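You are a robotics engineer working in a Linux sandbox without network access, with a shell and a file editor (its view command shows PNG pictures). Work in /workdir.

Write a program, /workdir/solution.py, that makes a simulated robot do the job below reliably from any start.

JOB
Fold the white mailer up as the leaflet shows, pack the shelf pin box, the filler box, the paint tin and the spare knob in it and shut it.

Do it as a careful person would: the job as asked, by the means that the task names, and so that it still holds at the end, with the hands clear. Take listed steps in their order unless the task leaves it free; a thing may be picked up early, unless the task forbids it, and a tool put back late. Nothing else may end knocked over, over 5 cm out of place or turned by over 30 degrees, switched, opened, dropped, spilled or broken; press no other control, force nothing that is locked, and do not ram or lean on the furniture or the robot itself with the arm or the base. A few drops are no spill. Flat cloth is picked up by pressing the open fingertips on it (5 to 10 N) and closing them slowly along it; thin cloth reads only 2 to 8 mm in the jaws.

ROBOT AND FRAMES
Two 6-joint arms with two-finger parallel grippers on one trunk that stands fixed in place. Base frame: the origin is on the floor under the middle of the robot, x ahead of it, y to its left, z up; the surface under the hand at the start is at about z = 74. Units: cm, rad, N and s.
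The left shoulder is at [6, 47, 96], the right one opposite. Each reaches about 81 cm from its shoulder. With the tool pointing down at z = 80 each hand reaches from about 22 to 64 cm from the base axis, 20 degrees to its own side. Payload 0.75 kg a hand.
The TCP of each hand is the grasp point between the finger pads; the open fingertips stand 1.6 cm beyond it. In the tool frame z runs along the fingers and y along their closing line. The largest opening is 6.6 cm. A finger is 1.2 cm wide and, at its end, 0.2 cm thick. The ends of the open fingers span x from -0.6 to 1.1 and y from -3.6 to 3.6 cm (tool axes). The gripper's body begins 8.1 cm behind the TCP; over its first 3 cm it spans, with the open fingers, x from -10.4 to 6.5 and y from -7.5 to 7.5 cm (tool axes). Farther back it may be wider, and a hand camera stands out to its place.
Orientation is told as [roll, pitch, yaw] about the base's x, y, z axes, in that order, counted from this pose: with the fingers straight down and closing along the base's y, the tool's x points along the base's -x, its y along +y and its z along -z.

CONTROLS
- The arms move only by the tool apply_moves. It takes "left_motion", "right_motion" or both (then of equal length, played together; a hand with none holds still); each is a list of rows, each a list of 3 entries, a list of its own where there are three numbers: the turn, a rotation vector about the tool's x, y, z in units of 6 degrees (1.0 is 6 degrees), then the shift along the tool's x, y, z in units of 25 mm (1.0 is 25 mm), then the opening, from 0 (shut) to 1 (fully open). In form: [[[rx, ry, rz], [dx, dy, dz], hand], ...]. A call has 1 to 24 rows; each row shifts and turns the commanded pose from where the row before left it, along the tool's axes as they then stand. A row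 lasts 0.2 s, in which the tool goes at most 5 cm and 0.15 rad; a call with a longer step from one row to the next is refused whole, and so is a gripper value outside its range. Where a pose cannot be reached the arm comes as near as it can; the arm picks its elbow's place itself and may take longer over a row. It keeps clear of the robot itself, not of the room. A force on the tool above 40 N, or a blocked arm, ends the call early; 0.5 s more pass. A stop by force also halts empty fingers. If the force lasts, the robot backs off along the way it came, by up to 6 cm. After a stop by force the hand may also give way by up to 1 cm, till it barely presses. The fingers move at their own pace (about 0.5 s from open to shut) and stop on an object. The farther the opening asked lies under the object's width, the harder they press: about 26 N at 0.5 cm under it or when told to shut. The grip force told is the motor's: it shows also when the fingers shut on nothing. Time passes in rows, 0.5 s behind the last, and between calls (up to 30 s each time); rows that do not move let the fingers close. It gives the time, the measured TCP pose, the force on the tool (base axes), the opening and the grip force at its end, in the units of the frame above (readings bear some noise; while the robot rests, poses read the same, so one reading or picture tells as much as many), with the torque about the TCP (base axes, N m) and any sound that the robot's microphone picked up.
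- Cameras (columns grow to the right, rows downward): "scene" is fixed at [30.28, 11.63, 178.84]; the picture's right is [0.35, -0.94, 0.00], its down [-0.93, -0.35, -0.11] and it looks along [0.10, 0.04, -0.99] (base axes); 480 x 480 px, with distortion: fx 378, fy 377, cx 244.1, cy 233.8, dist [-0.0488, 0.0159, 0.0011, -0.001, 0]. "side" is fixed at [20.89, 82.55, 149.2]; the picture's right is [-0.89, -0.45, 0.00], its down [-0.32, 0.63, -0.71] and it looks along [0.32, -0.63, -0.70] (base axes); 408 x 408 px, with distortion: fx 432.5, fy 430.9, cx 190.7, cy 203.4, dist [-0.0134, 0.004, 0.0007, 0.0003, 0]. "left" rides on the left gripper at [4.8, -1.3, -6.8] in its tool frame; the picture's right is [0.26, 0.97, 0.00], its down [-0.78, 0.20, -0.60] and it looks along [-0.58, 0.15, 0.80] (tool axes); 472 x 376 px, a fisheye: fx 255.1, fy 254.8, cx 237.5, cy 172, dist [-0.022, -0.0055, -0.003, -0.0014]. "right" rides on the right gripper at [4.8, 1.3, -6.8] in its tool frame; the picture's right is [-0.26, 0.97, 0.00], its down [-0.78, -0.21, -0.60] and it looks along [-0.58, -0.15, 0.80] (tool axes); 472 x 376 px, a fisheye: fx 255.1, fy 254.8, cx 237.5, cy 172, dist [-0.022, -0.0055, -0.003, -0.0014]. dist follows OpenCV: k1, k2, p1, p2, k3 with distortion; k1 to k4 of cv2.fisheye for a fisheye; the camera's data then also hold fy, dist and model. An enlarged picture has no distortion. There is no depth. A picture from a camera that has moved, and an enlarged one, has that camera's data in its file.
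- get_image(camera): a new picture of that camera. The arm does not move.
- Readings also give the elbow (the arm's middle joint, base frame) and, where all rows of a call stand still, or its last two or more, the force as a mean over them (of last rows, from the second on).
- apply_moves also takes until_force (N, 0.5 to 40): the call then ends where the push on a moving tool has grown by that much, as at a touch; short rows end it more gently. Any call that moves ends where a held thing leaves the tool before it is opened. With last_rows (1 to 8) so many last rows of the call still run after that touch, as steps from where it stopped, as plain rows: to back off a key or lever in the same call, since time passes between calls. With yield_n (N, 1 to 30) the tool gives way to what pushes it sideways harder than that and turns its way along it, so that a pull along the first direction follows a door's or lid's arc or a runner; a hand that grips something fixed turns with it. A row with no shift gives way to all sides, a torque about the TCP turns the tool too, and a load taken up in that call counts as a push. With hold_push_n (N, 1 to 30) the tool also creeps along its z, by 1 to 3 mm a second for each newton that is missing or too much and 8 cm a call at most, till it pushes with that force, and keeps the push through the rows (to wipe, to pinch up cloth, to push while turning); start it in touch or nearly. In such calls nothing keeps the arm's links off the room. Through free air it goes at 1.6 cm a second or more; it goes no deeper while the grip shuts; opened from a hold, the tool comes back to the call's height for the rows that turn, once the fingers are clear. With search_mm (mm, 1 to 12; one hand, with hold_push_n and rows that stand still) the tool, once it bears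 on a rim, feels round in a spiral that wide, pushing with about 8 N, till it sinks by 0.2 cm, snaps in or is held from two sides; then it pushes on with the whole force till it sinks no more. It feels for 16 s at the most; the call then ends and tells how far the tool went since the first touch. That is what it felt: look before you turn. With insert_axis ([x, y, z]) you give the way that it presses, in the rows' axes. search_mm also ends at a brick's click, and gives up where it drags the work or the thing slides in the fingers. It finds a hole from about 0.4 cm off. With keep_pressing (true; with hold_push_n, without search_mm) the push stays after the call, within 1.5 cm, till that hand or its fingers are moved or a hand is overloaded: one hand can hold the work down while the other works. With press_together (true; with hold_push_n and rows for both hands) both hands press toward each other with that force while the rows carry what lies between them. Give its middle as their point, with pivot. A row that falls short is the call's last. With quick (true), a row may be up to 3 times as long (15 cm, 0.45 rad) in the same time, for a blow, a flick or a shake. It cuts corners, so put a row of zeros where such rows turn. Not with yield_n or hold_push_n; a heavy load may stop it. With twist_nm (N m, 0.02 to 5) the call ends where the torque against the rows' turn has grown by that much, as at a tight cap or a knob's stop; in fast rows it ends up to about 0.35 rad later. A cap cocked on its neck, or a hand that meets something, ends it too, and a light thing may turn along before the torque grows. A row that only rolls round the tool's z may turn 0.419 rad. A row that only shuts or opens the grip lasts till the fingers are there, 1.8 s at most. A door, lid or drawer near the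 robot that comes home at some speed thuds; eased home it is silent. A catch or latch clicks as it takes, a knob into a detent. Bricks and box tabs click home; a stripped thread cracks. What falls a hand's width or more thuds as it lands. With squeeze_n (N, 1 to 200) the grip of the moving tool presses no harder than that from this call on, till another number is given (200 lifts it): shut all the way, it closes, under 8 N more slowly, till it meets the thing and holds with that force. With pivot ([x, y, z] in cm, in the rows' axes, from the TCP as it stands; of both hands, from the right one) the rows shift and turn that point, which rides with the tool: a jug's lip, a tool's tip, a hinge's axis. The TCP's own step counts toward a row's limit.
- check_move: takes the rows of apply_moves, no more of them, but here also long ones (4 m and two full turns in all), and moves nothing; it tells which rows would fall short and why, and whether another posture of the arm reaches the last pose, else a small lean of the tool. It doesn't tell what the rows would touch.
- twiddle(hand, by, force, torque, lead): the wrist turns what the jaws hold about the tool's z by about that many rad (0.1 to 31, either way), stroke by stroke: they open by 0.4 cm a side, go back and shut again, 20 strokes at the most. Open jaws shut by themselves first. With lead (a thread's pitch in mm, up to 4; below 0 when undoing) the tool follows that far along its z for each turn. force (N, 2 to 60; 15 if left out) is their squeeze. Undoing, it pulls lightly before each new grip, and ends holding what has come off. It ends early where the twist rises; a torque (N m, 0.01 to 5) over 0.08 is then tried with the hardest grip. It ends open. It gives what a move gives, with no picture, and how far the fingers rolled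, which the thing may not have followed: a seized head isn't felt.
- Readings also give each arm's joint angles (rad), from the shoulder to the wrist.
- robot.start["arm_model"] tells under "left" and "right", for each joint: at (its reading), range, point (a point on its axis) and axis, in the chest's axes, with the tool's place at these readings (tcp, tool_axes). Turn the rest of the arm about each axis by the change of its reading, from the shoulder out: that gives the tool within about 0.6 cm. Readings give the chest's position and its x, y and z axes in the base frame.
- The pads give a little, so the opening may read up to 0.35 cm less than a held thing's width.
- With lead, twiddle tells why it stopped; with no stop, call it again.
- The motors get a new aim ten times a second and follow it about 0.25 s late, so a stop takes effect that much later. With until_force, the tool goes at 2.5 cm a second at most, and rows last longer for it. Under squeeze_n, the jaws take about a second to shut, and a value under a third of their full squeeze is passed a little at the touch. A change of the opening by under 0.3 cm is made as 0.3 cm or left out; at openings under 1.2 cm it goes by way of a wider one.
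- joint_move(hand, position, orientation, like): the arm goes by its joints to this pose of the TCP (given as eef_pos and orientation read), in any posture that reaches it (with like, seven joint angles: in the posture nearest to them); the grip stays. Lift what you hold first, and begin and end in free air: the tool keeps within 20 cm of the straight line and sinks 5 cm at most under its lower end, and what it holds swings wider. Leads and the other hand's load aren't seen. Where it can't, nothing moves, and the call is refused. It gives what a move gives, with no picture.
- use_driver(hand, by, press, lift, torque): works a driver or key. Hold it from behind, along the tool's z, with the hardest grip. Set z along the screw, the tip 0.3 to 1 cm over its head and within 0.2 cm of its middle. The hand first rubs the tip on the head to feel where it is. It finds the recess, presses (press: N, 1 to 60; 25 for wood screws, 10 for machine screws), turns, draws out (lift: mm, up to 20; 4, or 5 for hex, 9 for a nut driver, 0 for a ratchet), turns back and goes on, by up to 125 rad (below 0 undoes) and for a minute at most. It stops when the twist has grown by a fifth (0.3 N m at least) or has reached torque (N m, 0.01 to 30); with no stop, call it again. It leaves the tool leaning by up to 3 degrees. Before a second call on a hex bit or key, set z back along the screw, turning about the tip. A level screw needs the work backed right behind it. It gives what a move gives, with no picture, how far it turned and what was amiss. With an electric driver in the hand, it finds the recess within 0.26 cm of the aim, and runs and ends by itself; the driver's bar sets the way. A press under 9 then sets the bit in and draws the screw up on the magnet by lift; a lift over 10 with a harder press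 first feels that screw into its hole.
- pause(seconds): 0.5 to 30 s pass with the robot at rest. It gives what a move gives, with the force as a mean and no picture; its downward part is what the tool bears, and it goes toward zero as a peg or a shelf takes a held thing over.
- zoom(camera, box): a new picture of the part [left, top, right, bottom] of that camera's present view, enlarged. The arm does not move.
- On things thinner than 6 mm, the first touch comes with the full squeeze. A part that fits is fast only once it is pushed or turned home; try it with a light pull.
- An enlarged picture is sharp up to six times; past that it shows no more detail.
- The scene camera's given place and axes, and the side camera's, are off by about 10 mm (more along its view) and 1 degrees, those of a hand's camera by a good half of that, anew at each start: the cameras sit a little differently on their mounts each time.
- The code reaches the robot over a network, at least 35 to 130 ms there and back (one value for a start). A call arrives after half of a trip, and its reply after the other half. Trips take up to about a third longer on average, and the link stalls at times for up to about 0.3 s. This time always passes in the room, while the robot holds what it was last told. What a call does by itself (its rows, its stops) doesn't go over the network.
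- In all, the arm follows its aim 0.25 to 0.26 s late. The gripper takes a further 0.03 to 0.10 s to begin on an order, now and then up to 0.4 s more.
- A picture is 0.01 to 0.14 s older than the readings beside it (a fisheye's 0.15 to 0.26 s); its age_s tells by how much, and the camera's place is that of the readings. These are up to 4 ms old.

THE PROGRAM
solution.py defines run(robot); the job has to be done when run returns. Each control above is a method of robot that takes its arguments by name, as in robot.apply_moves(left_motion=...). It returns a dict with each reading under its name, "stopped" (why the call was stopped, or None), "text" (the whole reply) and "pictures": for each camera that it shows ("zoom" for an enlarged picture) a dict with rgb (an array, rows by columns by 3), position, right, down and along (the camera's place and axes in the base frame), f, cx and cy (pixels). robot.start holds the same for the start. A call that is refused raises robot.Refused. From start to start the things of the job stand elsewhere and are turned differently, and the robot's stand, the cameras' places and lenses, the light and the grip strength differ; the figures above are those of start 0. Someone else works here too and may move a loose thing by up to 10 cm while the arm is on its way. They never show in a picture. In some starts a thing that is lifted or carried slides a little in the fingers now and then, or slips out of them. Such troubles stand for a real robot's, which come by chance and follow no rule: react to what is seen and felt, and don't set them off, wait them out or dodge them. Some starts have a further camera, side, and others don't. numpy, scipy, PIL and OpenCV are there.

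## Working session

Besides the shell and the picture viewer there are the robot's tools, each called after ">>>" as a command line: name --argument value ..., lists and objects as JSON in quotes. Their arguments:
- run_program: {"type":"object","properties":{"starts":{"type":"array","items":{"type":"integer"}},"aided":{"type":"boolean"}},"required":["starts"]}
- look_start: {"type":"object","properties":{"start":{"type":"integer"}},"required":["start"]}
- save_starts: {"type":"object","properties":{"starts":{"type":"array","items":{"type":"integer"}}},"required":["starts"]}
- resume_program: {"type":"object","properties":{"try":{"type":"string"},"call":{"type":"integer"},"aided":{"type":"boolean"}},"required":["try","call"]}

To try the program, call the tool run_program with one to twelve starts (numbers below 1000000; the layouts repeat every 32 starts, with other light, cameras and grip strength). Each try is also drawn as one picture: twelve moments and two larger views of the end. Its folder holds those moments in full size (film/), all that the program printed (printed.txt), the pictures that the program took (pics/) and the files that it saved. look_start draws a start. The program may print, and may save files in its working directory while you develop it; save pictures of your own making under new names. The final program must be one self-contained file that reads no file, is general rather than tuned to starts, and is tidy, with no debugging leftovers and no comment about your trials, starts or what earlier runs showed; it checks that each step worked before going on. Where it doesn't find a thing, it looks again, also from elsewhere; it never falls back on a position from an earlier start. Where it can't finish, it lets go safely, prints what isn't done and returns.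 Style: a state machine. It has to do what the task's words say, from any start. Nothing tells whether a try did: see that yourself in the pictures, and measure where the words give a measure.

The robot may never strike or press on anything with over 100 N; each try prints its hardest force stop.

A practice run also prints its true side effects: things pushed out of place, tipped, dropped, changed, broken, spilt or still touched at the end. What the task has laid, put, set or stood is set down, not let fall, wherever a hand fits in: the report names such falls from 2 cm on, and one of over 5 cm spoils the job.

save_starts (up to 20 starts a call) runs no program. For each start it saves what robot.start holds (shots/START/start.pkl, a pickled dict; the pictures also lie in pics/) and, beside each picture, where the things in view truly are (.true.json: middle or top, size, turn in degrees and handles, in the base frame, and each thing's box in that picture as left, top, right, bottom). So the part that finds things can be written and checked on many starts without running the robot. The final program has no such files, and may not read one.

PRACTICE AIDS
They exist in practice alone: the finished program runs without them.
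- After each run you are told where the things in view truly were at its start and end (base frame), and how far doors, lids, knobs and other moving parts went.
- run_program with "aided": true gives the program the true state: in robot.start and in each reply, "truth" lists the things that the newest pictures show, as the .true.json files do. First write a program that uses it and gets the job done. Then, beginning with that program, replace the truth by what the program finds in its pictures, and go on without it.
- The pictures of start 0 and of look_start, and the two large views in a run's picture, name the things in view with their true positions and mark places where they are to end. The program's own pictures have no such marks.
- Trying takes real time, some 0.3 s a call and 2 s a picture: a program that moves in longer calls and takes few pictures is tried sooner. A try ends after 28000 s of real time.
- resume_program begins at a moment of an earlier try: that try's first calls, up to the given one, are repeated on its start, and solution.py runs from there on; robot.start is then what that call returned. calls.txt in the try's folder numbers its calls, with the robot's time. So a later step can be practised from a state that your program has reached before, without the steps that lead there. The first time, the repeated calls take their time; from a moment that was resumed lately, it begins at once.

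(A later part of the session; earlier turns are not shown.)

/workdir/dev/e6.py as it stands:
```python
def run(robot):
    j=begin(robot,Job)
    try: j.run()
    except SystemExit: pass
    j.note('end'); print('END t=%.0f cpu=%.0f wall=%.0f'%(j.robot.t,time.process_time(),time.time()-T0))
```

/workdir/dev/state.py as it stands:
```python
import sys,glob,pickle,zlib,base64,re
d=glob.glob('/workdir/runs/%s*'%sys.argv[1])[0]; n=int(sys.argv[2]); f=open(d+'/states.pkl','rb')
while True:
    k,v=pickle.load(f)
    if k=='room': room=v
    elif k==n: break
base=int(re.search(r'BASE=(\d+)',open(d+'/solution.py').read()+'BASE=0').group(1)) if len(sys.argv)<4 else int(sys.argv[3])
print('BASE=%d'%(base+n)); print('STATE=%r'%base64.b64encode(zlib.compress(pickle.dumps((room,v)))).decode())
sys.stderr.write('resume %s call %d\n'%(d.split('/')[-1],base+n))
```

```bash
cd /workdir && cat src/60_hands.py
```

```text
# ---------------------------------------------------------------- hands at work on the mailer

RIDGE_GAP = 4.2    # of the fingers that hold the mailer by a closed side
PARKED = {'left': np.array([0, -.3, 1.9, 0, 1.3, 0]), 'right': np.array([.2, -.3, 1.9, 0, 1.3, 0])}


def pinch_stroke(angles, name, grip, path, gap, back=4., **details):
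    """Comes in along the fingers, pinches a panel and takes it through a list of folds."""
    shapes = [{**angles, **step} for step in path]
    poses = [placed(shape)[INDEX[name]] @ grip for shape in shapes]
    closed = name in EARS and angles['inner ' + name[-1]] > 78
    touch = (name, *side_names(name[-1]), 'back ear ' + name[-1]) if closed else (name, PANELS[name].parent)
    return Stroke([poses[0] @ shift(z=-back), poses[0]] + poses, [gap, gap] + [2 * HALF] * len(poses),
                  [angles, angles] + shapes, touch, name=name, **details)


def bearing(name, point, shape, R):
    """The pose, turned as R, in which the shut fingers just bear on a panel's underside near a point of the flat blank."""
    move, panel = placed(shape)[INDEX[name]], PANELS[name]
    normal, shifts = -move[:3, 2], np.arange(0, 4, .07)
    near = np.stack(np.meshgrid(*[np.arange(-4, 4.1, .25)] * 2), -1).reshape(-1, 2) + point
    near = (apply(move, np.insert(near[within(panel.outline, near)], 2, 0, 1)) - apply(move, [(*point, 0)])) @ R
    blocked = finger_distance(near - shifts[:, None, None] * (normal @ R), 0).min(-1) < .05
    tip = apply(move, [(*point, 0)])[0] + normal * shifts[blocked].max(initial=0)
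    return pose(R, tip)


def push_stroke(name, point, shapes, turns, release, touch=(), **details):
    """The shut fingers bear on a panel through the shapes, and go back with it as far as the shape numbered release."""
    poses = [bearing(name, p, shape, R) for p, shape, R in zip(np.broadcast_to(point, (len(shapes), 2)), shapes, turns)]
    order = [*range(len(poses)), *range(len(poses) - 2, release - 1, -1)]
    first, last = (shift(*placed(shapes[k])[INDEX[name], :3, 2] * -.9) @ poses[k] for k in (0, release))
    return Stroke([first @ shift(z=-4), first, *(poses[k] for k in order), last @ shift(z=-5)], 0,
                  [shapes[k] for k in (0, 0, *order, release)], (name, *touch), name=name, peak=2 + len(poses), **details)


def leaning(lean, azimuth, roll):
    """A hand's turn, in degrees: its wrist leans toward the azimuth, and without a roll the depth camera is uppermost."""
    return spin(2, azimuth * DEG) @ spin(1, lean * DEG) @ spin(0, np.pi) @ spin(2, roll * DEG)


def turning(first, last, roll, sx, shares):
    """Turns on the way from one (lean, azimuth) to another, mirrored for the side with sx = -1."""
    return [leaning(lean, 90 - sx * (90 - azimuth), sx * roll)
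            for lean, azimuth in first + np.subtract(last, first) * shares[:, None]]


def ear_tops(angles, n):
    """The frame between the top corners of a side's ears, and how far apart these are."""
    moves = placed(angles)
    front, back = (apply(moves[INDEX[wall + ' ear ' + n]], [(SIGN[n] * 11.05, y, HALF)])[0] for wall, y in (('front', -10.86), ('back', 10.86)))
    _, y, z = back - front
    return pose(spin(0, np.arctan2(z, y)), (front + back) / 2), np.hypot(y, z)


def slanted(sx, sy, degrees):
    return sx * np.sin(degrees * DEG), sy * np.cos(degrees * DEG)


def both_ways(grip):
    return grip, grip @ FLIP


def through(names, corners, step=6.):
    """Folds in small steps along a list of angle tuples."""
    corners = np.array(corners, float).reshape(-1, len(names))
    rows = [corners[0]]
    for a, b in zip(corners, corners[1:]):
        rows += list(np.linspace(a, b, int(abs(b - a).max() / step) + 2)[1:])
    return [dict(zip(names, row)) for row in rows]


class Hands:
    """Looking, reaching, pinching and dragging."""

    def __init__(self, robot):
        self.robot = robot
        self.arms = {side: Arm(robot, side) for side in SHOULDER}
        self.left, self.right = self.arms['left'], self.arms['right']
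        self.left.partner, self.right.partner = self.right, self.left
        self.box = Tracker(self.arms)
        self.room = None
        self.holding = False
        self.rng = np.random.default_rng(0)
        self.setbacks = 0          # troubles since a step last went through
        self.fumbles = collections.Counter()    # pinches for dragging that failed, by panel
        self.sure = False          # the mailer has just been found unmoved, after a close look that did not show it
        self.under_way = []        # the sets of folds that the present stroke may leave
        self.skew = np.zeros(3)    # what the scene camera's places are off by

    def obstacles(self, arm):
        return np.vstack([apply(self.box.frame, card(self.box.angles)), self.room.points, arm.partner.outline()])

    def travel(self, arm, T, gap=None, wrist=None):
        """Takes the hand through free air to a pose in the base frame."""
        gap = arm.grip if gap is None else gap
        if arm.adrift:
            arm.resync()
        way = route(arm.side, arm.aim + arm.offset, arm.aim_for(T, wrist) + arm.offset, max(gap, arm.gap), self.obstacles(arm),
                    4.5 if arm.gripping else 2, self.rng)
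        if way is None:
            raise Trouble('no free way for the %s hand' % arm.side)
        for q in way:
            arm.cross(q - arm.offset, gap)
        miss = gap_between(forward(arm.side, arm.links()), forward(arm.side, arm.aim))
        if np.linalg.norm(miss[:3]) > 3 or np.linalg.norm(miss[3:]) > 6 * DEG:
            arm.resync()
            raise Trouble('the %s hand did not arrive' % arm.side)
        arm.learn_lag()

    def trace(self, arm, poses, gaps=None, **options):
        arm.trace(self.box.frame @ np.array(poses), gaps, **options)

    def look(self, arm, level=True):
        if not self.box.look(arm, level) and not self.sure:
            raise Unseen('the mailer is not where it was expected')

    def vantages(self, arm, target, nearest, farthest):
        """Free poses from which the hand's camera looks down on a point, and the effort of going to each."""
        rng = self.rng
        turns = leaning(*rng.uniform([0, -180, -180], [65, 180, 180], (2000, 3)).T)
        sights = apply(arm.mount, SIGHT * rng.uniform(nearest, farthest, (len(turns), 1)))
        poses = pose(turns, target - np.einsum('nij,nj->ni', turns, sights))
        q = inverse(arm.side, poses)
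        effort = np.linalg.norm((q - arm.aim) * [4, 4, 3, 1, 1.5, .7], axis=1)
        usable = np.flatnonzero((joint_room(q) > .05) & ((poses @ arm.mount)[:, 2, :3] @ SIGHT < -.55))
        usable = usable[np.argsort(effort[usable] + rng.uniform(0, 3, len(usable)))[:150]]
        usable = usable[free_distance(arm.side, q[usable], OPEN, self.obstacles(arm)) > 3 + 2 * arm.gripping][:50]
        return poses[usable], effort[usable]

    def viewpoints(self, arm):
        """Such poses for the mailer, the most telling first."""
        box, points = self.box, card(self.box.angles)
        weights = np.maximum([box.doubt.get(NAMES[i], 0) for i in CARD_OWNER], .5) ** 2
        poses, effort = self.vantages(arm, apply(box.frame, [np.average(points, 0, weights) / 2 + points.mean(0) / 2])[0], 21, 30)
        clear = clear_of_fingers(arm.sample, arm.mount)
        left = np.array([Sight(arm.sample, clear, *box.prior(arm, inv(box.frame) @ T)).promise() for T in poses]).reshape(-1, 25)
        return poses[np.argsort(np.log(np.hypot(left[:, 9:], 1.2 * DEG)).sum(1) + .4 * np.log(left[:, 6:9]).sum(1) + .15 * effort)]

    def overview(self, arm, names=(), within=2.5):
        """Looks at the mailer from well chosen places until it is found and these creases' angles are known."""
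        failed = []
        for _ in range(4):
            T = next((T for T in self.viewpoints(arm) if all(np.linalg.norm((T - F)[:3, 0]) > .6 for F in failed)), None)
            if T is not None:
                self.travel(arm, T, 0 if arm.gripping else OPEN, 1)
                if not self.box.look(arm):
                    failed.append(T)
                    self.box.disturb(2, 6)
                elif all(self.box.doubt[name] < within for name in names):
                    return
        if len(failed) == 4 or self.box.slide.any():
            raise Trouble('the mailer is not where it was expected')

    def check(self, arm, doubt, cm=.7, degrees=3, hidden=()):
        """After a stroke: measures the mailer's place, and which of the possible folds it has."""
        box, folds = self.box, next(iter(self.under_way), {})
        box.disturb(cm, degrees)
        box.expect({name: angle for name, angle in box.angles.items() if angle > 5 and box.doubt[name] < 3}, 3)
        box.outcomes = self.under_way
        box.expect(folds, doubt)
        self.overview(arm, set(folds) - box.locked - set(hidden))
        self.under_way = []

    def undertake(self, *outcomes):
        """Notes the sets of folds that a stroke may leave: these, or the present ones."""
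        self.under_way = [*outcomes, {name: self.box.angles[name] for name in outcomes[0]}]

    def park(self, arm):
        self.travel(arm, forward(arm.side, PARKED[arm.side]), OPEN, 1)

    def make_room(self, arm):
        if abs(arm.partner.aim - PARKED[arm.partner.side]).max() > .2:
            self.park(arm.partner)

    def survey(self, near, radius, yaws):
        """Finds the mailer and maps the table, first with the scene camera and then with the left hand's."""
        box, picture = self.box, self.robot.get_image(camera='scene')['pictures']['scene']
        view = TopView(picture, shift(*self.skew) @ camera_pose(picture))
        spot, score = view.find(view.only(view.white), faces(box.angles), near, radius, yaws)
        if score < .3:
            raise Trouble('the mailer is not in sight')
        self.room = Room(view, spot, box.angles)
        box.disturb(3, 4, spot)
        self.park(self.right)
        self.overview(self.left)
        self.skew[:2] += box.spot[:2] - spot[:2]
        self.room = Room(TopView(picture, shift(*self.skew) @ camera_pose(picture)), box.spot, box.angles)

    # choosing where the mailer has to lie for a stroke

    def hold_margins(self, holds, frames):
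        poses = frames[..., None, :, :] @ holds
        margins = reach_margin('right', poses[..., None, :, :], 1)
        return poses, np.minimum(margins, (poses[..., 0, 3] - self.room.front - 4) / 10)

    def margin(self, arm, stroke, frames):
        poses = frames[..., None, :, :] @ stroke.poses[stroke.keys]
        margin = reach_margin(arm.side, poses, stroke.wrist)
        if hasattr(stroke, 'rests'):
            margin = np.minimum(margin, (apply(frames, stroke.rests)[..., 0].min(-1) - self.room.front - 1) / 10)
        if stroke.holds is not None:
            margin = np.minimum(margin, self.hold_margins(stroke.holds, frames)[1].max(-1))
        return margin

    def keeps_from(self, arm, stroke, frame, points):
        q = inverse(arm.side, frame @ stroke.poses[stroke.keys], stroke.wrist)
        local = apply(inv(forward(arm.side, q)), points)
        return min(body_distance(arm.side, local).min(), finger_distance(local, OPEN).min(),
                   arm_distance(arm.side, q, points).min())

    def best_hold(self, stroke, frame, spare):
        """The right hand's best pose for holding the mailer during a stroke of the left; None if there is none."""
        poses, margins = self.hold_margins(stroke.holds, frame)
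        firm = ~CARRIED[INDEX['outer ' + 'LR'[int(stroke.holds[0, 0, 3] > 0)]], CARD_OWNER]
        swept = np.vstack([card(stroke.shapes[k])[firm] for k in stroke.keys[::2]])
        things = np.vstack([self.room.points, apply(frame, swept[swept[:, 2] > 1])])
        for i in np.argsort(-np.minimum(margins, .2 if stroke.holds[0, 2, 3] > 3 else .3), kind='stable'):
            near, outline = apply(inv(poses[i]), things), arm_outline('right', inverse('right', poses[i]), OPEN)
            if (margins[i] > spare / 20 and body_distance('right', near).min() > .5 + spare / 2
                    and (stroke.holds[i, 2, 3] > 3 or finger_distance(near, OPEN).min() > .8 + spare / 2)
                    and self.keeps_from(self.left, stroke, frame, outline) > 2 + spare):
                return stroke.holds[i]
        return None

    def is_free(self, arm, stroke, frame, spare=0.):
        q = inverse(arm.side, frame @ stroke.poses[stroke.keys], stroke.wrist)
        return (self.keeps_from(arm, stroke, frame, self.room.points) > 1.5 + spare
                and all(arm_distance(arm.side, q[i], apply(frame, card(stroke.shapes[k]))) > 1 + spare
                        for i, k in enumerate(stroke.keys))
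                and (stroke.holds is None or self.best_hold(stroke, frame, spare) is not None))

    def possible(self, strokes, frame, least, spare=0.):
        """The strokes that the left arm can make with the mailer in this frame, the best first."""
        arm = self.left
        margins = [self.margin(arm, stroke, frame) for stroke in strokes]
        order = np.argsort([self.rng.uniform(0, .15 * self.setbacks) - min(m, .4) - .15 * (stroke.wrist == arm.wrist)
                            for m, stroke in zip(margins, strokes)])
        return (strokes[i] for i in order if margins[i] > least and self.is_free(arm, strokes[i], frame, spare))

    def fitting(self, strokes):
        strokes = [stroke for stroke in strokes if stroke.clearance('left') > .1]
        if not strokes:
            raise Trouble('the hand does not fit in')
        return strokes + [stroke.other_wrist() for stroke in strokes]

    def worth(self, strokes, worth, least=.1):
        """Lowers each spot's worth to how well the left arm could make one of the strokes there; under the least it is 0."""
        worth = worth.copy()
        if strokes[0].holds is not None:
            good = worth > least
            worth[good] = np.minimum(worth[good], self.hold_margins(strokes[0].holds, SPOT_FRAMES[good])[1].max(-1))
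        good = worth > least
        frames, best = SPOT_FRAMES[good], np.full(good.sum(), -1.)
        for stroke in strokes:
            hopeful = np.flatnonzero(best < worth[good])
            for T in stroke.poses[[len(stroke.poses) * 2 // 3, 0]]:
                hopeful = hopeful[reach_margin('left', frames[hopeful, None] @ T, stroke.wrist) > np.maximum(best[hopeful], least)]
            best[hopeful] = np.maximum(best[hopeful], self.margin(self.left, stroke, frames[hopeful]))
        worth[good] = np.minimum(worth[good], best)
        return worth * (worth > least)

    def suitable(self, strokes):
        """Each free spot's worth for one of the strokes; where few suit, tighter ones count too."""
        margins = self.room.margin(self.box.angles, SPOT_FRAMES)
        for room, least in ((0, .1), (0, .05), (-1.1, .05), (-2.1, .05), (-3.1, .03))[min(2 * self.setbacks, 4):]:
            worth = self.worth(strokes, .35 * (margins > room), least)
            if (worth > 0).sum() > 8:
                break
        return worth

    def choose(self, strokes, later=tuple, modest=False):
        """The best of the strokes; first the mailer is dragged round, if need be, to where the later ones also suit."""
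        strokes = self.fitting(strokes)
        for least, spare in [(.08, 0), (.02, -.5), (.02, -.5), (0, -1), (-.03, -1)][modest or self.setbacks > 1:]:
            for stroke in self.possible(strokes, self.box.frame, least, spare):
                return stroke
            if least >= 0:
                worth = self.suitable(strokes)
                thens = [self.worth(self.fitting(group), worth) for group in later()]
                self.bring(strokes, worth, sum(np.where(then > 0, 50 * (.35 - then), 35) for then in thens))
        raise Trouble('no place is found for the mailer')

    def handles(self, angles, least=-.05):
        """The best pinches by which the mailer can be dragged from where it lies; a wing or a tight fit is the last resort."""
        options = [('wing ' + n, (sx * 10, 17), slanted(sx, 1, slant), 0) for n, sx in SIGN.items() for slant in (80, 55)
                   if angles['back'] > 60 and angles['wing ' + n] < 10]
        if angles['front'] > RAISED:
            ways = [(3, -9.5, 45)] if angles['tuck'] > 40 else [(2.4, -8.8, 0), (3.5, -8.8, 35)]
            options += [('front', (sx * x, y), slanted(sx, -1, slant), max(angles['front'], 50)) for sx in (-1, 1) for x, y, slant in ways]
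        for wall, sy in (('front', -1), ('back', 1)):
            for n, sx in SIGN.items():
                ear = wall + ' ear ' + n
                if angles['front'] < 60 and max(angles[ear], angles[wall]) > RAISED:
                    options += [(ear, (sx * 11.3, sy * 8.5), slanted(sx, sy, slant), max(angles[ear], 52 * (angles[wall] < 30)))
                                for slant in (90, 60, 40)]
        options += [('front ear ' + n, (sx * x, -8.9), slanted(-sx, -1, slant), 90)
                    for n, sx in SIGN.items() if angles['inner ' + n] > 78 for x, slant in ((12, 15), (12.35, 28), (13.1, 40))]
        strokes = [pinch_stroke(angles, name, grip, [{name: angle}], 5.8 if angle > angles[name] + 10 else 4)
                   for name, tip, toward, angle in options for grip in both_ways(on_panel(name, tip, toward))]
        for stroke in strokes:
            stroke.ease = stroke.clearance('left')
        strokes = [way for stroke in strokes if stroke.ease > .8 - .5 * (angles['tuck'] > 40) for way in (stroke, stroke.other_wrist())]
        strokes = list(self.possible(strokes, self.box.frame, least))
        return ([stroke for stroke in strokes if 'wing' not in stroke.name and stroke.ease > .8] or strokes)[:5]

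    def bring(self, strokes, worth, penalty=0):
        """Drags the mailer to a spot of high worth and low penalty for the strokes, or as near to one as a single grip allows."""
        arm, start = self.left, spot_cell(self.box.spot)
        stands = self.room.margin(self.box.angles, SPOT_FRAMES)
        price = 1 + 2 * np.clip(1.5 - stands, 0, 9) ** 2
        penalty = penalty + np.where(worth > 0, 60 * (.35 - worth), np.inf) + 2 * price
        tightest = min(stands[start] - 1, stands[np.isfinite(penalty)].min(initial=0) - .5)
        plans = []
        for handle in self.handles(self.box.angles):
            usable = (self.margin(arm, handle, SPOT_FRAMES) > .03) & (stands > tightest)
            held = inverse(arm.side, SPOT_FRAMES @ handle.poses[1], handle.wrist)
            plans.append((handle, *spread_from(start, np.where(usable, price, np.inf), held)))
        if not plans:
            raise Trouble('the mailer offers no grip')
        totals = np.array([total + penalty + 40 * self.fumbles[handle.name] for handle, total, _ in plans])
        for spare, k in itertools.product((.7, 0, -.4), np.argsort(totals, axis=None)[:300]):
            i, *cell = np.unravel_index(k, totals.shape)
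            if np.isfinite(totals.flat[k]) and any(self.possible(strokes, SPOT_FRAMES[tuple(cell)], min(.1, worth[tuple(cell)] - .01), spare)):
                return self.drag(plans[i][0], plans[i][2], tuple(cell), start)
        goals = SPOTS[np.isfinite(penalty)]
        if not len(goals):
            raise Trouble('no place is found for the mailer')
        far = abs(wrap(SPOTS[0, 0, :, 2, None] - goals[:, 2])).min(1)
        price = price + self.rng.uniform(0, 20 * self.setbacks, price.shape)
        price[start] = np.inf
        totals = np.array([total + 200 * far + 2 * price for _, total, _ in plans])
        if np.isinf(totals.min()):
            raise Trouble('the mailer cannot be brought into reach')
        i, *cell = np.unravel_index(totals.argmin(), totals.shape)
        self.drag(plans[i][0], plans[i][2], tuple(cell), start)

    def drag(self, handle, back, cell, start):
        arm, spots = self.left, []
        while cell != start:
            spots.insert(0, SPOTS[cell])
            i, j, k = np.subtract(cell, back[cell])
            cell = (i, j, k % SPOTS.shape[2])
        self.fumbles[handle.name] += 1
        self.pinch(arm, handle)
        self.fumbles[handle.name] = 0
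        spots = np.array([self.box.spot] + (spots or [SPOTS[start]]))
        spots[:, 2] = np.unwrap(spots[:, 2])
        for _ in range(2):
            spots[1:-1] = (spots[:-2] + 2 * spots[1:-1] + spots[2:]) / 4
        held = inv(self.box.frame) @ arm.aimed_pose()
        try:
            arm.trace(shift(z=self.box.x[3] + .1) @ on_table(spots[1:]) @ held, speed=2.2)
        finally:
            now = arm.pose() @ inv(held)
            self.box.disturb(1, 3, [now[0, 3], now[1, 3], np.arctan2(now[1, 0], now[0, 0])])
        self.let_go(arm, handle.gaps[0])
        self.box.expect({handle.name: max(self.box.angles[handle.name], sprung_back(handle.shapes[-1][handle.name]))}, 4)
        self.look(arm)

    # holding and pinching

    def hold(self, stroke):
        """The right hand's open fingers press the mailer down by a flap, or with their sides by two ears or a closed side."""
        arm, holds = self.right, (self.best_hold(stroke, self.box.frame, spare) for spare in (.7, 0, -.7))
        T = next((T for T in holds if T is not None), None)
        if T is None:
            raise Trouble('the right hand finds no hold')
        n, high = 'LR'[int(T[0, 3] > 0)], T[2, 3] > 3
        self.lift_hold()
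        views = self.box.frame @ ([pose(leaning(lean, 90 - 90 * SIGN[n] + aside, 0), (SIGN[n] * x, -1, 10))
                                   for x in (14, 17) for lean in (45, 54) for aside in (0, -20, 20)] if high else [shift(z=3.5) @ T])
        ease = np.minimum(reach_margin('right', views[:, None], 1), free_distance('right', inverse('right', views), OPEN, self.obstacles(arm)) / 20)
        self.travel(arm, views[np.minimum(ease, .1).argmax()], OPEN, 1)
        self.box.look(arm)
        if high:
            closed = 'outer ' + n in self.box.locked
            if not closed:
                T = ear_tops(self.box.angles, n)[0] @ pose(T[:3, :3]) @ shift(*-FLANK)
            arm.jaws(RIDGE_GAP if closed else OPEN, rows=1)
            self.travel(arm, self.box.frame @ shift(z=2.2) @ T, wrist=1)
        self.holding = True
        self.trace(arm, [shift(z=1) @ T])
        self.trace(arm, [T], push=19 if high else 15, speed=.35)
        arm.level()
        if high:
            self.box.disturb(.4, 2)
            self.box.expect({name: self.box.angles[name] for name in ('front', 'back', 'outer ' + n, 'front ear ' + n, 'back ear ' + n)}, 7)
        self.note('held', arm=arm)

    def draw_walls(self, n, goal):
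        """The right hand's fingers, lying on side n's ears, close and sink so that the walls come to these angles."""
        arm, box = self.right, self.box
        steps = through(list(goal), [[box.angles[wall] for wall in goal], list(goal.values())], 2.5)
        frames, widths = map(np.array, zip(*[ear_tops({**box.angles, **step}, n) for step in steps]))
        self.trace(arm, frames @ inv(frames[0]) @ inv(box.frame) @ arm.aimed_pose(), arm.grip + widths - widths[0])
        arm.level()
        box.disturb(.3, 1.5)
        box.expect(goal, 6)

    def lift_hold(self):
        arm = self.right
        if self.holding:
            arm.push, self.holding = 0., False
            arm.line(shift(z=2.2 if self.box.locked else 5) @ arm.aimed_pose())
            self.box.disturb(.5, 2)
            self.box.expect({wall: min(self.box.angles[wall], 83) for wall in ('front', 'back')}, 6)

    def release(self):
        if self.holding:
            self.lift_hold()
            self.park(self.right)

    def reach(self, arm, stroke):
        """Goes to where a stroke begins and takes a close look there."""
        if self.holding and (stroke.holds is None or self.keeps_from(arm, stroke, self.box.frame, self.right.outline()) < 1.5):
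            self.release()
        if not self.holding:
            self.make_room(arm)
        self.travel(arm, self.box.frame @ stroke.poses[0], stroke.gaps[0], stroke.wrist)
        if stroke.holds is not None and not self.holding:
            self.hold(stroke)
        self.box.disturb(.3, 1)
        self.look(arm)
        if stroke.rest:
            self.undertake(stroke.rest)

    def pinch(self, arm, stroke):
        self.reach(arm, stroke)
        self.trace(arm, stroke.poses[:2], speed=1.3)
        arm.jaws(0, 26, 6)
        self.box.disturb(.5, 3)
        if not .08 < arm.gap < 1.3:
            raise Trouble('the card is not between the fingers')
        arm.gripping = True

    def let_go(self, arm, gap, back=4.):
        arm.relax()
        arm.jaws(gap)
        arm.line(arm.aimed_pose() @ shift(z=-back))

    def back_off(self, arm):
        """Lets go of whatever the hand has or holds down, and draws it up."""
        pressing = self.holding and arm is self.right
        arm.relax()
        arm.aim = arm.links()
        steps = [lambda: arm.jaws(min(OPEN, arm.gap + 2.5)), arm.resync, lambda: arm.line(shift(z=2) @ arm.aimed_pose() @ shift(z=-5))]
        for step in [self.lift_hold] if pressing else steps:
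            try:
                step()
            except (Trouble, self.robot.Refused) as trouble:
                print('While backing off:', trouble)
```

```bash
cd /workdir && sed -n '/def roll(/,$p' src/70_fold.py; cat src/78_lid.py; for n in 83 92 64; do echo == $n; cat runs/068_start$n/printed.txt | head -8; done; ls runs/068_start83; sed -n 1,3p runs/068_start83/calls.txt | cut -c1-400
```

```text
    def roll(self, stroke):
        arm, box, n = self.left, self.box, stroke.name[-1]
        self.release()
        self.travel(arm, box.frame @ shift(stroke.poses[-1, 0, 3] * .7, -1, 13) @ stroke.poses[-1], OPEN, stroke.wrist)
        self.look(arm)
        self.hold(stroke)
        if box.locked:
            self.look(arm, level=False)
        else:
            self.square_walls(stroke, OPPOSITE[n])
        self.travel(arm, box.frame @ stroke.poses[0], stroke.gaps[0], stroke.wrist)
        arm.clicks = self.right.clicks = 0
        self.undertake({'outer ' + n: 50, 'front': 84, 'back': 80})
        self.trace(arm, stroke.poses[:stroke.peak], stroke.gaps[:stroke.peak], speed=.7)
        self.note('risen')
        self.under_way = [closed_side(n)] + [dict(zip(side_names(n), (51, 49, inner)), front=84, back=80) for inner in (3, 60)]
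        self.trace(arm, stroke.poses[stroke.peak:], stroke.gaps[stroke.peak:], speed=.7)
        self.note('roll 90/90')
        self.click(stroke)

    def clicked(self):
        return self.left.clicks + self.right.clicks > 1

    def click(self, stroke):
        """Squeezes the inner wall's foot against the outer wall, so that its tabs slide over the slots, and pushes them in.

        Where they will not go, the holding hand eases the front and back walls out, and then in.
        """
        arm, box, n = self.left, self.box, stroke.name[-1]
        sx, y, held = SIGN[n], stroke.poses[-1, 1, 3], self.right.grip
        R = spin(1, -3 * sx * DEG) @ stroke.poses[-1, :3, :3]
        for height, squeeze, ease in ((1, 7, 0), (.7, 7, 0), (1, 11, .5), (.7, 11, .2), (1, 11, -.4), (.4, 7, 0)):
            if ease and not box.locked:
                self.right.jaws(min(OPEN, held + ease))
            self.trace(arm, [pose(R, (sx * 7.5, y, height))], 3.4, push=0, speed=.4)
            self.trace(arm, [pose(R, (sx * 8.5, y, height + .1))], .9, speed=.15, squeeze_n=40)
            arm.jaws(0, 40, 6)
            self.note('squeezed')
            if not self.clicked():
                arm.jaws(0, squeeze, 4)
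                self.trace(arm, [pose(R, (sx * 8.5, y, height - .4))], push=12, speed=.1)
                self.note('pushed', snap=False)
            if self.clicked():
                box.lock(closed_side(n))
                self.under_way = []
                break
        self.let_go(arm, 3, 7)
        self.release()
        self.check(arm, 10, hidden=['top ' + n, 'front ear ' + n, 'back ear ' + n])


# ---------------------------------------------------------------- the lid

TUCKED = 68    # a lid that stays down so far has its tuck behind the front wall


class Closer(Packer):

    def tuck_strokes(self, angles):
        lid, tuck = angles['lid'], angles['tuck']
        grips = [on_panel('tuck', (slant / 16, 24.2), slanted(1, 1, slant)) for slant in (0, -15, 15, -30, 30)]
        return self.bend_strokes(angles, 'tuck', grips, ['lid', 'tuck'], [(lid, tuck), (-9, 109)], [(lid, 66)], (lid, 62), 5)

    def crease_strokes(self, angles, n):
        """Breaks a wing's stiff crease in a pinch, which also keeps the mailer from turning under the holding hand."""
        wing, sx = 'wing ' + n, SIGN[n]
        grips = [on_panel(wing, (sx * (11 - slant / 60), 17.2 + slant / 110), slanted(sx, 1, slant)) for slant in (0, 15, 30, 45)]
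        return self.bend_strokes(angles, wing, grips, [wing], [(angles[wing],), (62,)], [(34,)], (33,), 4.5, holds=self.holds(angles, n))

    def wing_strokes(self, angles, n, top=161):
        """Pushes a wing round by its foot, where the lid gives least, until it lies almost on the lid."""
        wing, sx = 'wing ' + n, SIGN[n]
        path = through([wing, 'lid'], [(angles[wing], angles['lid']), (angles[wing] + 20, angles['lid'] + 5), (top, angles['lid'] - 5)], 9)
        shapes, turned = [{**angles, **step} for step in path], np.array([step[wing] for step in path])
        ways = [(first, last, roll) for first, last in (((45, 30), (50, -35)), ((60, 20), (55, -25))) for roll in (-90, -45, 0, 45, 90)]
        return [push_stroke(wing, (sx * 11.5, 16), shapes, turning(first, last, roll, sx, turned / top),
                            max((turned < 80).sum() - 1, 0), rest={wing: sprung_back(top - 5), 'lid': angles['lid']},
                            holds=self.holds(angles, n))
                for first, last, roll in ways]

    def fork(self, shape):
        """The lean, the gap and the place of the front finger of a hand that has the lid and its tuck between its fingertips."""
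        moves = placed(shape)
        front, back = apply(moves[INDEX['tuck']], [(0, 25, 0)])[0], apply(moves[INDEX['lid']], [(0, 17.9, 0)])[0]
        slope = np.arctan2(front[2] - back[2], back[1] - front[1])
        lean = min(slope, 25 * DEG)
        return lean, min(OPEN, np.linalg.norm(back - front) + slope - lean), front

    def shut_strokes(self, angles):
        """Curls the tuck in and brings it down behind the front wall; then the back finger alone presses the lid home."""
        lid = angles['lid']
        path = through(['lid', 'tuck'], [(lid, angles['tuck']), (np.clip(lid, 12, 48), 100), (np.clip(lid, 22, 48), 124), (75, 124)], 4)
        shapes = [{**angles, **step} for step in path]
        steps = [self.fork(shape) for shape in shapes]
        press = [(75, steps[-1][0] / DEG, steps[-1][1]), (75, -12, 4.4), (75, -2, OPEN), (90, 0, OPEN)]
        if lid > TUCKED:
            shapes, steps, press = [], [], [(65, 0, OPEN), (90, 0, OPEN)]
        pauses = [3, len(steps) // 2, len(steps) - 4, len(steps) + 1] if steps else []
        for step in through(['lid', 'lean', 'gap'], press, 4)[1:]:
            shapes.append({**angles, 'lid': step['lid'], 'tuck': 90 + (90 - step['lid']) * .65})
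            back = apply(placed(shapes[-1])[INDEX['lid']], [(0, 17.9, 0)])[0]
            steps.append((step['lean'] * DEG, step['gap'], back - spin(0, -step['lean'] * DEG)[:, 1] * step['gap']))
        strokes = []
        for aside, flip in itertools.product(np.array([0, -20, 20]) * DEG, (np.eye(4), FLIP)):
            poses = [pose(spin(0, -lean), front) @ pose(spin(1, aside) @ DOWN, (0, gap / 2, .5 * abs(aside))) @ flip for lean, gap, front in steps]
            strokes.append(Stroke([poses[0] @ shift(z=-4), *poses], [OPEN] + [step[1] for step in steps], [angles] + shapes,
                                  ('lid', 'tuck', 'front'), pauses=pauses))
        return strokes

    def shut(self, stroke):
        """Tells whether the finger went all the way down with the lid, and the lid is seen to stay there."""
        arm = self.left
        self.reach(arm, stroke)
        self.undertake({'lid': 90, 'tuck': 88}, {'lid': 78, 'tuck': 99}, {'lid': 48, 'tuck': 58})
        for part in np.split(np.arange(len(stroke.poses)), stroke.pauses):
            arm.settle()
            self.trace(arm, stroke.poses[part], stroke.gaps[part], speed=.7, squeeze_n=8)
            self.note('shut %.0f/%.0f' % (stroke.shapes[part[-1]]['lid'], stroke.shapes[part[-1]]['tuck']))
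        arm.follow([arm.aim] * 4, push=np.linspace(.25, 1, 4) * np.clip(26 - arm.force[2], 4, 18))
        self.note('pressed')
        home = self.box.hand(arm)[2, 3] < stroke.poses[-1, 2, 3] + .95
        arm.push = 0.
        arm.line(shift(z=8) @ arm.aimed_pose())
        self.check(arm, 6, hidden=['tuck'])
        return home and self.box.angles['lid'] > 85 and self.box.doubt['lid'] < 5
== 83
Trouble while folding the lid's wings: the left hand did not arrive
The mailer is folded, packed and shut.
== 92
Trouble while packing the things: the left hand did not arrive
The mailer is folded, packed and shut.
== 64
Trouble while closing the sides: stopped in row 2 (left hand): the force on the tool passed its limit at 40 N (the readings are from after the stop); the commanded pose is now the measured one
The mailer is folded, packed and shut.
calls.txt
film
film.png
pics
printed.txt
solution.py
1 0.8 s joint_move
2 2.0 s apply_moves
3 3.1 s pause
```

```bash
cd /workdir && for n in 83 92; do echo == $n; grep -B2 -A2 joint_move runs/068_start$n/calls.txt | tr '\n' ';' | sed 's/ s / /g; s/apply_moves/am/g; s/--;/\n/g'; echo; done; cat dev/r.sh; ls dev | tr '\n' ' '
```

```text
== 83
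1 0.8 joint_move;2 2.0 am;3 3.1 pause;4 3.1 get_image;5 4.0 joint_move;6 5.2 am;7 6.2 pause;
213 347.6 get_image;214 353.9 am;215 355.2 joint_move;216 357.4 am;217 358.1 am;
239 395.5 am;240 398.6 am;241 400.2 joint_move;242 403.4 am;243 404.2 am;
378 674.3 am;379 675.5 am;380 676.3 joint_move;381 681.5 am;382 682.5 joint_move;383 683.9 am;384 686.9 am;
430 767.1 am;431 768.3 am;432 769.1 joint_move;433 770.2 am;434 775.6 am;435 776.7 joint_move;436 778.3 am;437 779.4 pause;
602 1075.2 am;603 1076.6 am;604 1077.4 joint_move;605 1078.5 am;606 1079.3 joint_move;607 1080.8 am;608 1082.4 am;
== 92
1 0.8 joint_move;2 2.0 am;3 3.0 pause;4 3.1 get_image;5 4.0 joint_move;6 5.1 am;7 6.2 pause;
52 70.5 am;53 71.5 am;54 72.7 joint_move;55 75.3 am;56 76.3 pause;
64 87.6 get_image;65 92.0 am;66 93.2 joint_move;67 96.9 am;68 98.2 am;
163 287.1 get_image;164 292.8 am;165 294.2 joint_move;166 296.7 am;167 297.5 am;
191 346.8 am;192 349.3 am;193 351.0 joint_move;194 352.4 am;195 353.4 pause;
370 710.3 am;371 711.5 am;372 712.3 joint_move;373 713.3 am;374 718.5 am;375 719.5 joint_move;376 722.1 am;377 723.1 pause;
385 740.0 am;386 741.4 am;387 742.3 joint_move;388 743.5 am;389 744.3 joint_move;390 745.6 am;391 746.7 am;
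635 1194.5 am;636 1196.2 am;637 1197.3 joint_move;638 1199.6 am;639 1200.7 pause;
# usage: r.sh EXP RUN n [lines] ; needs "BASE=" in that run's solution.py if it was itself resumed
cd /workdir; cat src/[1-8]*.py > tmp/core.py; python dev/state.py $2 $3 > tmp/st.py; cat tmp/core.py dev/hook.py tmp/st.py dev/$1.py > solution.py; python dev/fake.py 29 2>&1 | tail -8; tail -${4:-12} tmp/log.txt | cut -c1-200
all.sh b.sh dbg.py e1.py e2.py e3.py e4.py e5.py e6.py e7.py e8.py ed.py expo.py fake.py fcal.py final.py fz.sh hook.py i1.py i2.py i3.py i4.py i5.py i6.py i7.py i8.py i9.py it.py it2.py j1.py j2.py j3.py j4.py j5.py j6.py lg.sh lib0.py lib1.py mont.py o66.py off.py p1.py p2.py p3.py p4.py p5.py p6.py pk.py pp.py probe.py prof.sh r.sh s1.py s2.py s3.py s4.py s5.py s6.py state.py sum.py t1.py t10.py t11.py t12.py t13.py t14.py t15.py t16.py t17.py t18.py t19.py t2.py t20.py t3.py t4.py t5.py t6.py t7.py t8.py t9.py top.py v1.py v2.py v3.py v4.py vis0.py vl.py x1.py 
```

```bash
cd /workdir && cat dev/all.sh dev/final.py; sh dev/all.sh "0 5 13" 2>&1 | tail -8; python dev/final.py; python -m pyflakes solution.py 2>&1 | head; wc -l solution.py; grep -n "note\|error" solution.py | head
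```

```text
# usage: all.sh "starts"
cd /workdir; export OMP_NUM_THREADS=1; cat src/[1-8]*.py > tmp/core.py; cat tmp/core.py dev/hook.py dev/e6.py > solution.py
echo $1 | tr ' ' '\n' | xargs -P2 -I{} sh -c 'TROUBLES=${TR:-1} WD=/workdir/tmp/d{} python dev/fake.py {} > tmp/o{}.txt 2>&1; echo {} $(grep -v "FAKE limit" tmp/o{}.txt | tail -1 | cut -c1-150) drags $(grep -c "^drag" tmp/d{}/log.txt) $(grep -h "Troub\|   at\|END" tmp/d{}/log.txt | sed "s/Trouble while//" | awk "!s[\$0]++" | cut -c1-110)'
import glob,re,subprocess
s=''.join(open(f).read() for f in sorted(glob.glob('/workdir/src/[1-8]*.py')))
s=''.join(l for l in s.splitlines(True) if not re.match(r"\s*(self\.note\(|print\('    miss)",l))
a="self.size, self.frame, self.last, self.error = size, frame, frame[:3, 3], error"; assert a in s
s=s.replace(a,"self.size, self.frame, self.last = size, frame, frame[:3, 3]")
compile(s,'solution.py','exec'); open('/workdir/solution.py','w').write(s); open('/workdir/tmp/final.py','w').write(s)
print(len(s.splitlines()),'lines; longest',max(map(len,s.splitlines())),'; note' ,s.count('.note('))
5 FAKE ok 446 calls 623.6000000000048 drags 8 END t=624 cpu=18 wall=18
0 FAKE ok 438 calls 592.7999999999978 drags 8 END t=593 cpu=18 wall=18
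13 FAKE ok 440 calls 620.000000000004 drags 8 END t=620 cpu=19 wall=19
2521 lines; longest 157 ; note 0
python3.13: No module named pyflakes
2521 solution.py
2001:        error, size, frame = min(fits, key=lambda fit: fit[0], default=(np.inf, None, None))
2002:        if error < .4:
2004:        return error < .4
2199:        """After trouble on the way: sets a thing that is still held down where it came from, or notes where it fell."""
```

>>> run_program --starts '[66,1018,1086,1024,1097,1095,1005,1084,67,69,70,71]'

```text
start 66: the program ran to its end; ended at 1210 s after 630 calls; force stops 0; side effects: none; picture: runs/074_start66/film.png
truly, at the start (base frame, cm): white mailer middle [37.4, 20.1, 74.1], turned -53.0 degrees; shelf pin box middle [40.5, -18.0, 75.4], turned 145.0 degrees; white mailer inside top [37.7, 20.3, 74.3], turned -53.0 degrees; filler box middle [35.1, -12.5, 75.3], turned -132.0 degrees; paint tin middle [46.6, -10.5, 75.5], turned 141.0 degrees; spare knob middle [41.1, -5.5, 75.5], turned 141.0 degrees; white mailer front wall middle [30.7, 15.1, 74.1], turned to 0.0 degrees (shut 90.0, open 0.0); white mailer right front ear middle [37.4, 6.5, 74.1], turned to -0.0 degrees (shut 90.0, open 0.0); white mailer left front ear middle [24.3, 23.9, 74.1], turned to -0.0 degrees (shut 90.0, open 0.0); white mailer right outer wall middle [44.4, 10.7, 74.1], turned to -0.0 degrees (shut 90.0, open 0.0); white mailer left outer wall middle [30.3, 29.5, 74.1], turned to -0.0 degrees (shut 90.0, open 0.0); white mailer back wall middle [44.0, 25.1, 74.1], turned to -0.0 degrees (shut 90.0, open 0.0); white mailer right wall top middle [46.4, 8.1, 74.1], turned to 0.0 degrees (shut 90.0, open 0.0); shallow blue tray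 middle [40.7, -11.9, 74.7], turned 141.0 degrees; white mailer left wall top middle [28.3, 32.1, 74.1], turned to 0.0 degrees (shut 90.0, open 0.0); white mailer right back ear middle [50.4, 16.3, 74.1], turned to 0.0 degrees (shut 90.0, open 0.0)
truly, at the end (base frame, cm): white mailer middle [45.3, 13.7, 74.1], turned 137.0 degrees; shelf pin box middle [41.3, 15.6, 75.3], turned -140.0 degrees; white mailer inside top [45.1, 13.4, 74.3], turned 137.0 degrees; filler box middle [47.2, 9.8, 75.2], turned 47.0 degrees; paint tin middle [42.8, 11.4, 75.4], turned -89.0 degrees; spare knob middle [45.6, 13.0, 75.4], turned 23.0 degrees; white mailer right wall top middle [39.1, 19.6, 79.9], turned to 92.2 degrees (shut 90.0, open 0.0); white mailer right front ear middle [41.2, 21.8, 76.9], turned to 89.5 degrees (shut 90.0, open 0.0); white mailer right outer wall middle [38.9, 19.8, 77.1], turned to 89.5 degrees (shut 90.0, open 0.0); white mailer right lid wing middle [39.8, 18.9, 77.6], turned to 94.1 degrees (shut 90.0, open 0.0); white mailer right inner wall middle [39.4, 19.3, 77.1], turned to 87.1 degrees (shut 90.0, open 0.0); white mailer right back ear middle [37.1, 17.4, 76.9], turned to 89.5 degrees (shut 90.0, open 0.0); white mailer front wall middle [49.1, 17.7, 77.0], turned to 89.1 degrees (shut 90.0, open 0.0); white mailer tuck flap middle [48.9, 17.5, 76.9], turned to 88.3 degrees (shut 90.0, open 0.0); white mailer lid middle [45.3, 13.7, 79.7], turned to 91.2 degrees (shut 90.0, open 0.0); shallow blue tray middle [40.8, -12.3, 74.7], turned 141.0 degrees
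truly, parts that move: white mailer front wall turns from 90 (shut) to 0 (open) degrees: 0 at the start, 0 to 139.5 on the way, 89.1 at the end; white mailer right front ear turns from 90 (shut) to 0 (open) degrees: -0 at the start, -9.1 to 158.8 on the way, 89.5 at the end; white mailer left front ear turns from 90 (shut) to 0 (open) degrees: -0 at the start, -8.3 to 158.5 on the way, 89.5 at the end; white mailer right outer wall turns from 90 (shut) to 0 (open) degrees: -0 at the start, -0 to 90.6 on the way, 89.5 at the end; white mailer left outer wall turns from 90 (shut) to 0 (open) degrees: -0 at the start, -1.5 to 90.4 on the way, 89.5 at the end; white mailer back wall turns from 90 (shut) to 0 (open) degrees: -0 at the start, -0.3 to 138.4 on the way, 91.3 at the end; white mailer right wall top turns from 90 (shut) to 0 (open) degrees: 0 at the start, -0.1 to 94.9 on the way, 92.2 at the end; white mailer left wall top turns from 90 (shut) to 0 (open) degrees: 0 at the start, -0.8 to 98.7 on the way, 93.3 at the end
The mailer is folded, packed and shut.

start 1018: the program ran to its end; ended at 1135 s after 614 calls; force stops 0; side effects: none; picture: runs/074_start1018/film.png
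truly, at the start (base frame, cm): white mailer middle [42.3, 16.3, 74.1], turned -143.0 degrees; shelf pin box middle [38.0, -31.1, 75.4], turned 154.0 degrees; white mailer inside top [42.6, 16.0, 74.3], turned -143.0 degrees; filler box middle [31.7, -26.6, 75.3], turned -123.0 degrees; paint tin middle [42.8, -22.8, 75.5], turned 150.0 degrees; spare knob middle [36.5, -18.7, 75.5], turned 150.0 degrees; shallow blue tray middle [37.2, -25.1, 74.7], turned 150.0 degrees; white mailer right outer wall middle [33.0, 9.2, 74.1], turned to -0.0 degrees (shut 90.0, open 0.0); white mailer right wall top middle [30.4, 7.3, 74.1], turned to 0.0 degrees (shut 90.0, open 0.0); white mailer right back ear middle [38.6, 3.3, 74.1], turned to 0.0 degrees (shut 90.0, open 0.0); white mailer right inner wall middle [27.8, 5.4, 74.1], turned to 0.0 degrees (shut 90.0, open 0.0); white mailer right front ear middle [28.8, 16.3, 74.1], turned to -0.0 degrees (shut 90.0, open 0.0); white mailer back wall middle [47.3, 9.7, 74.1], turned to -0.0 degrees (shut 90.0, open 0.0); white mailer right lid wing middle [44.4, -2.8, 74.1], turned to 0.0 degrees (shut 90.0, open 0.0); white mailer front wall middle [37.4, 22.9, 74.1], turned to 0.0 degrees (shut 90.0, open 0.0); white mailer lid middle [52.2, 3.2, 74.1], turned to -0.0 degrees (shut 90.0, open 0.0)
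truly, at the end (base frame, cm): white mailer middle [45.3, 13.8, 74.1], turned 140.0 degrees; shelf pin box middle [42.2, 15.8, 75.3], turned 51.0 degrees; white mailer inside top [45.0, 13.5, 74.3], turned 140.0 degrees; filler box middle [48.7, 10.1, 75.2], turned -130.0 degrees; paint tin middle [43.8, 11.3, 75.4], turned -94.0 degrees; spare knob middle [46.9, 14.3, 75.4], turned -144.0 degrees; shallow blue tray middle [37.2, -25.1, 74.7], turned 150.0 degrees; white mailer right wall top middle [38.8, 19.3, 79.9], turned to 93.2 degrees (shut 90.0, open 0.0); white mailer right front ear middle [40.8, 21.6, 76.9], turned to 89.5 degrees (shut 90.0, open 0.0); white mailer right outer wall middle [38.5, 19.5, 77.1], turned to 89.5 degrees (shut 90.0, open 0.0); white mailer right lid wing middle [39.4, 18.6, 77.6], turned to 92.4 degrees (shut 90.0, open 0.0); white mailer right inner wall middle [39.1, 19.0, 77.1], turned to 86.1 degrees (shut 90.0, open 0.0); white mailer right back ear middle [36.8, 17.0, 76.9], turned to 89.5 degrees (shut 90.0, open 0.0); white mailer front wall middle [48.8, 17.9, 77.0], turned to 89.2 degrees (shut 90.0, open 0.0); white mailer tuck flap middle [48.6, 17.7, 76.9], turned to 88.3 degrees (shut 90.0, open 0.0); white mailer lid middle [45.2, 13.7, 79.7], turned to 91.3 degrees (shut 90.0, open 0.0)
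truly, parts that move: white mailer right outer wall turns from 90 (shut) to 0 (open) degrees: -0 at the start, -0 to 90.5 on the way, 89.5 at the end; white mailer right wall top turns from 90 (shut) to 0 (open) degrees: 0 at the start, -0.6 to 99.3 on the way, 93.2 at the end; white mailer right back ear turns from 90 (shut) to 0 (open) degrees: 0 at the start, -6.5 to 158.8 on the way, 89.5 at the end; white mailer right inner wall turns from 90 (shut) to 0 (open) degrees: 0 at the start, -0.4 to 108.6 on the way, 86.1 at the end; white mailer right front ear turns from 90 (shut) to 0 (open) degrees: -0 at the start, -9.7 to 155.9 on the way, 89.5 at the end; white mailer back wall turns from 90 (shut) to 0 (open) degrees: -0 at the start, -0.2 to 138.5 on the way, 91.2 at the end; white mailer right lid wing turns from 90 (shut) to 0 (open) degrees: 0 at the start, 0 to 158.3 on the way, 92.4 at the end; white mailer front wall turns from 90 (shut) to 0 (open) degrees: 0 at the start, -0.1 to 139.8 on the way, 89.2 at the end
The mailer is folded, packed and shut.

start 1086: the program ran to its end; ended at 1176 s after 618 calls; force stops 0; side effects: none; picture: runs/074_start1086/film.png
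truly, at the start (base frame, cm): white mailer middle [43.4, 19.2, 74.1], turned -84.0 degrees; shelf pin box middle [40.3, -17.8, 75.4], turned 99.0 degrees; white mailer inside top [43.8, 19.3, 74.3], turned -84.0 degrees; filler box middle [40.4, -10.1, 75.3], turned -178.0 degrees; paint tin middle [49.9, -17.0, 75.5], turned 95.0 degrees; spare knob middle [49.6, -9.5, 75.5], turned 95.0 degrees; white mailer front wall middle [35.2, 18.3, 74.1], turned to 0.0 degrees (shut 90.0, open 0.0); white mailer left front ear middle [34.0, 29.1, 74.1], turned to -0.0 degrees (shut 90.0, open 0.0); white mailer right front ear middle [36.5, 7.5, 74.1], turned to -0.0 degrees (shut 90.0, open 0.0); white mailer left outer wall middle [42.1, 30.9, 74.1], turned to -0.0 degrees (shut 90.0, open 0.0); white mailer right outer wall middle [44.7, 7.6, 74.1], turned to -0.0 degrees (shut 90.0, open 0.0); white mailer back wall middle [51.6, 20.2, 74.1], turned to -0.0 degrees (shut 90.0, open 0.0); white mailer left wall top middle [41.7, 34.1, 74.1], turned to 0.0 degrees (shut 90.0, open 0.0); white mailer right wall top middle [45.1, 4.3, 74.1], turned to 0.0 degrees (shut 90.0, open 0.0); white mailer left back ear middle [50.3, 30.9, 74.1], turned to 0.0 degrees (shut 90.0, open 0.0); white mailer left inner wall middle [41.3, 37.3, 74.1], turned to 0.0 degrees (shut 90.0, open 0.0)
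truly, at the end (base frame, cm): white mailer middle [45.2, 15.0, 74.1], turned 140.0 degrees; shelf pin box middle [42.2, 17.2, 75.3], turned 53.0 degrees; white mailer inside top [45.0, 14.7, 74.3], turned 140.0 degrees; filler box middle [48.5, 11.8, 75.2], turned -130.0 degrees; paint tin middle [43.6, 12.9, 75.4], turned 35.0 degrees; spare knob middle [46.7, 15.5, 75.4], turned 100.0 degrees; white mailer right wall top middle [38.7, 20.5, 79.9], turned to 94.1 degrees (shut 90.0, open 0.0); white mailer right front ear middle [40.6, 22.8, 76.9], turned to 89.5 degrees (shut 90.0, open 0.0); white mailer right outer wall middle [38.4, 20.7, 77.1], turned to 89.5 degrees (shut 90.0, open 0.0); white mailer right lid wing middle [39.3, 19.9, 77.6], turned to 91.0 degrees (shut 90.0, open 0.0); white mailer right inner wall middle [39.0, 20.2, 77.1], turned to 85.2 degrees (shut 90.0, open 0.0); white mailer right back ear middle [36.8, 18.2, 76.9], turned to 89.5 degrees (shut 90.0, open 0.0); white mailer front wall middle [48.7, 19.2, 77.0], turned to 89.1 degrees (shut 90.0, open 0.0); white mailer tuck flap middle [48.5, 19.0, 76.9], turned to 88.3 degrees (shut 90.0, open 0.0); white mailer lid middle [45.2, 15.0, 79.7], turned to 91.2 degrees (shut 90.0, open 0.0); shallow blue tray middle [44.8, -13.8, 74.7], turned 95.0 degrees
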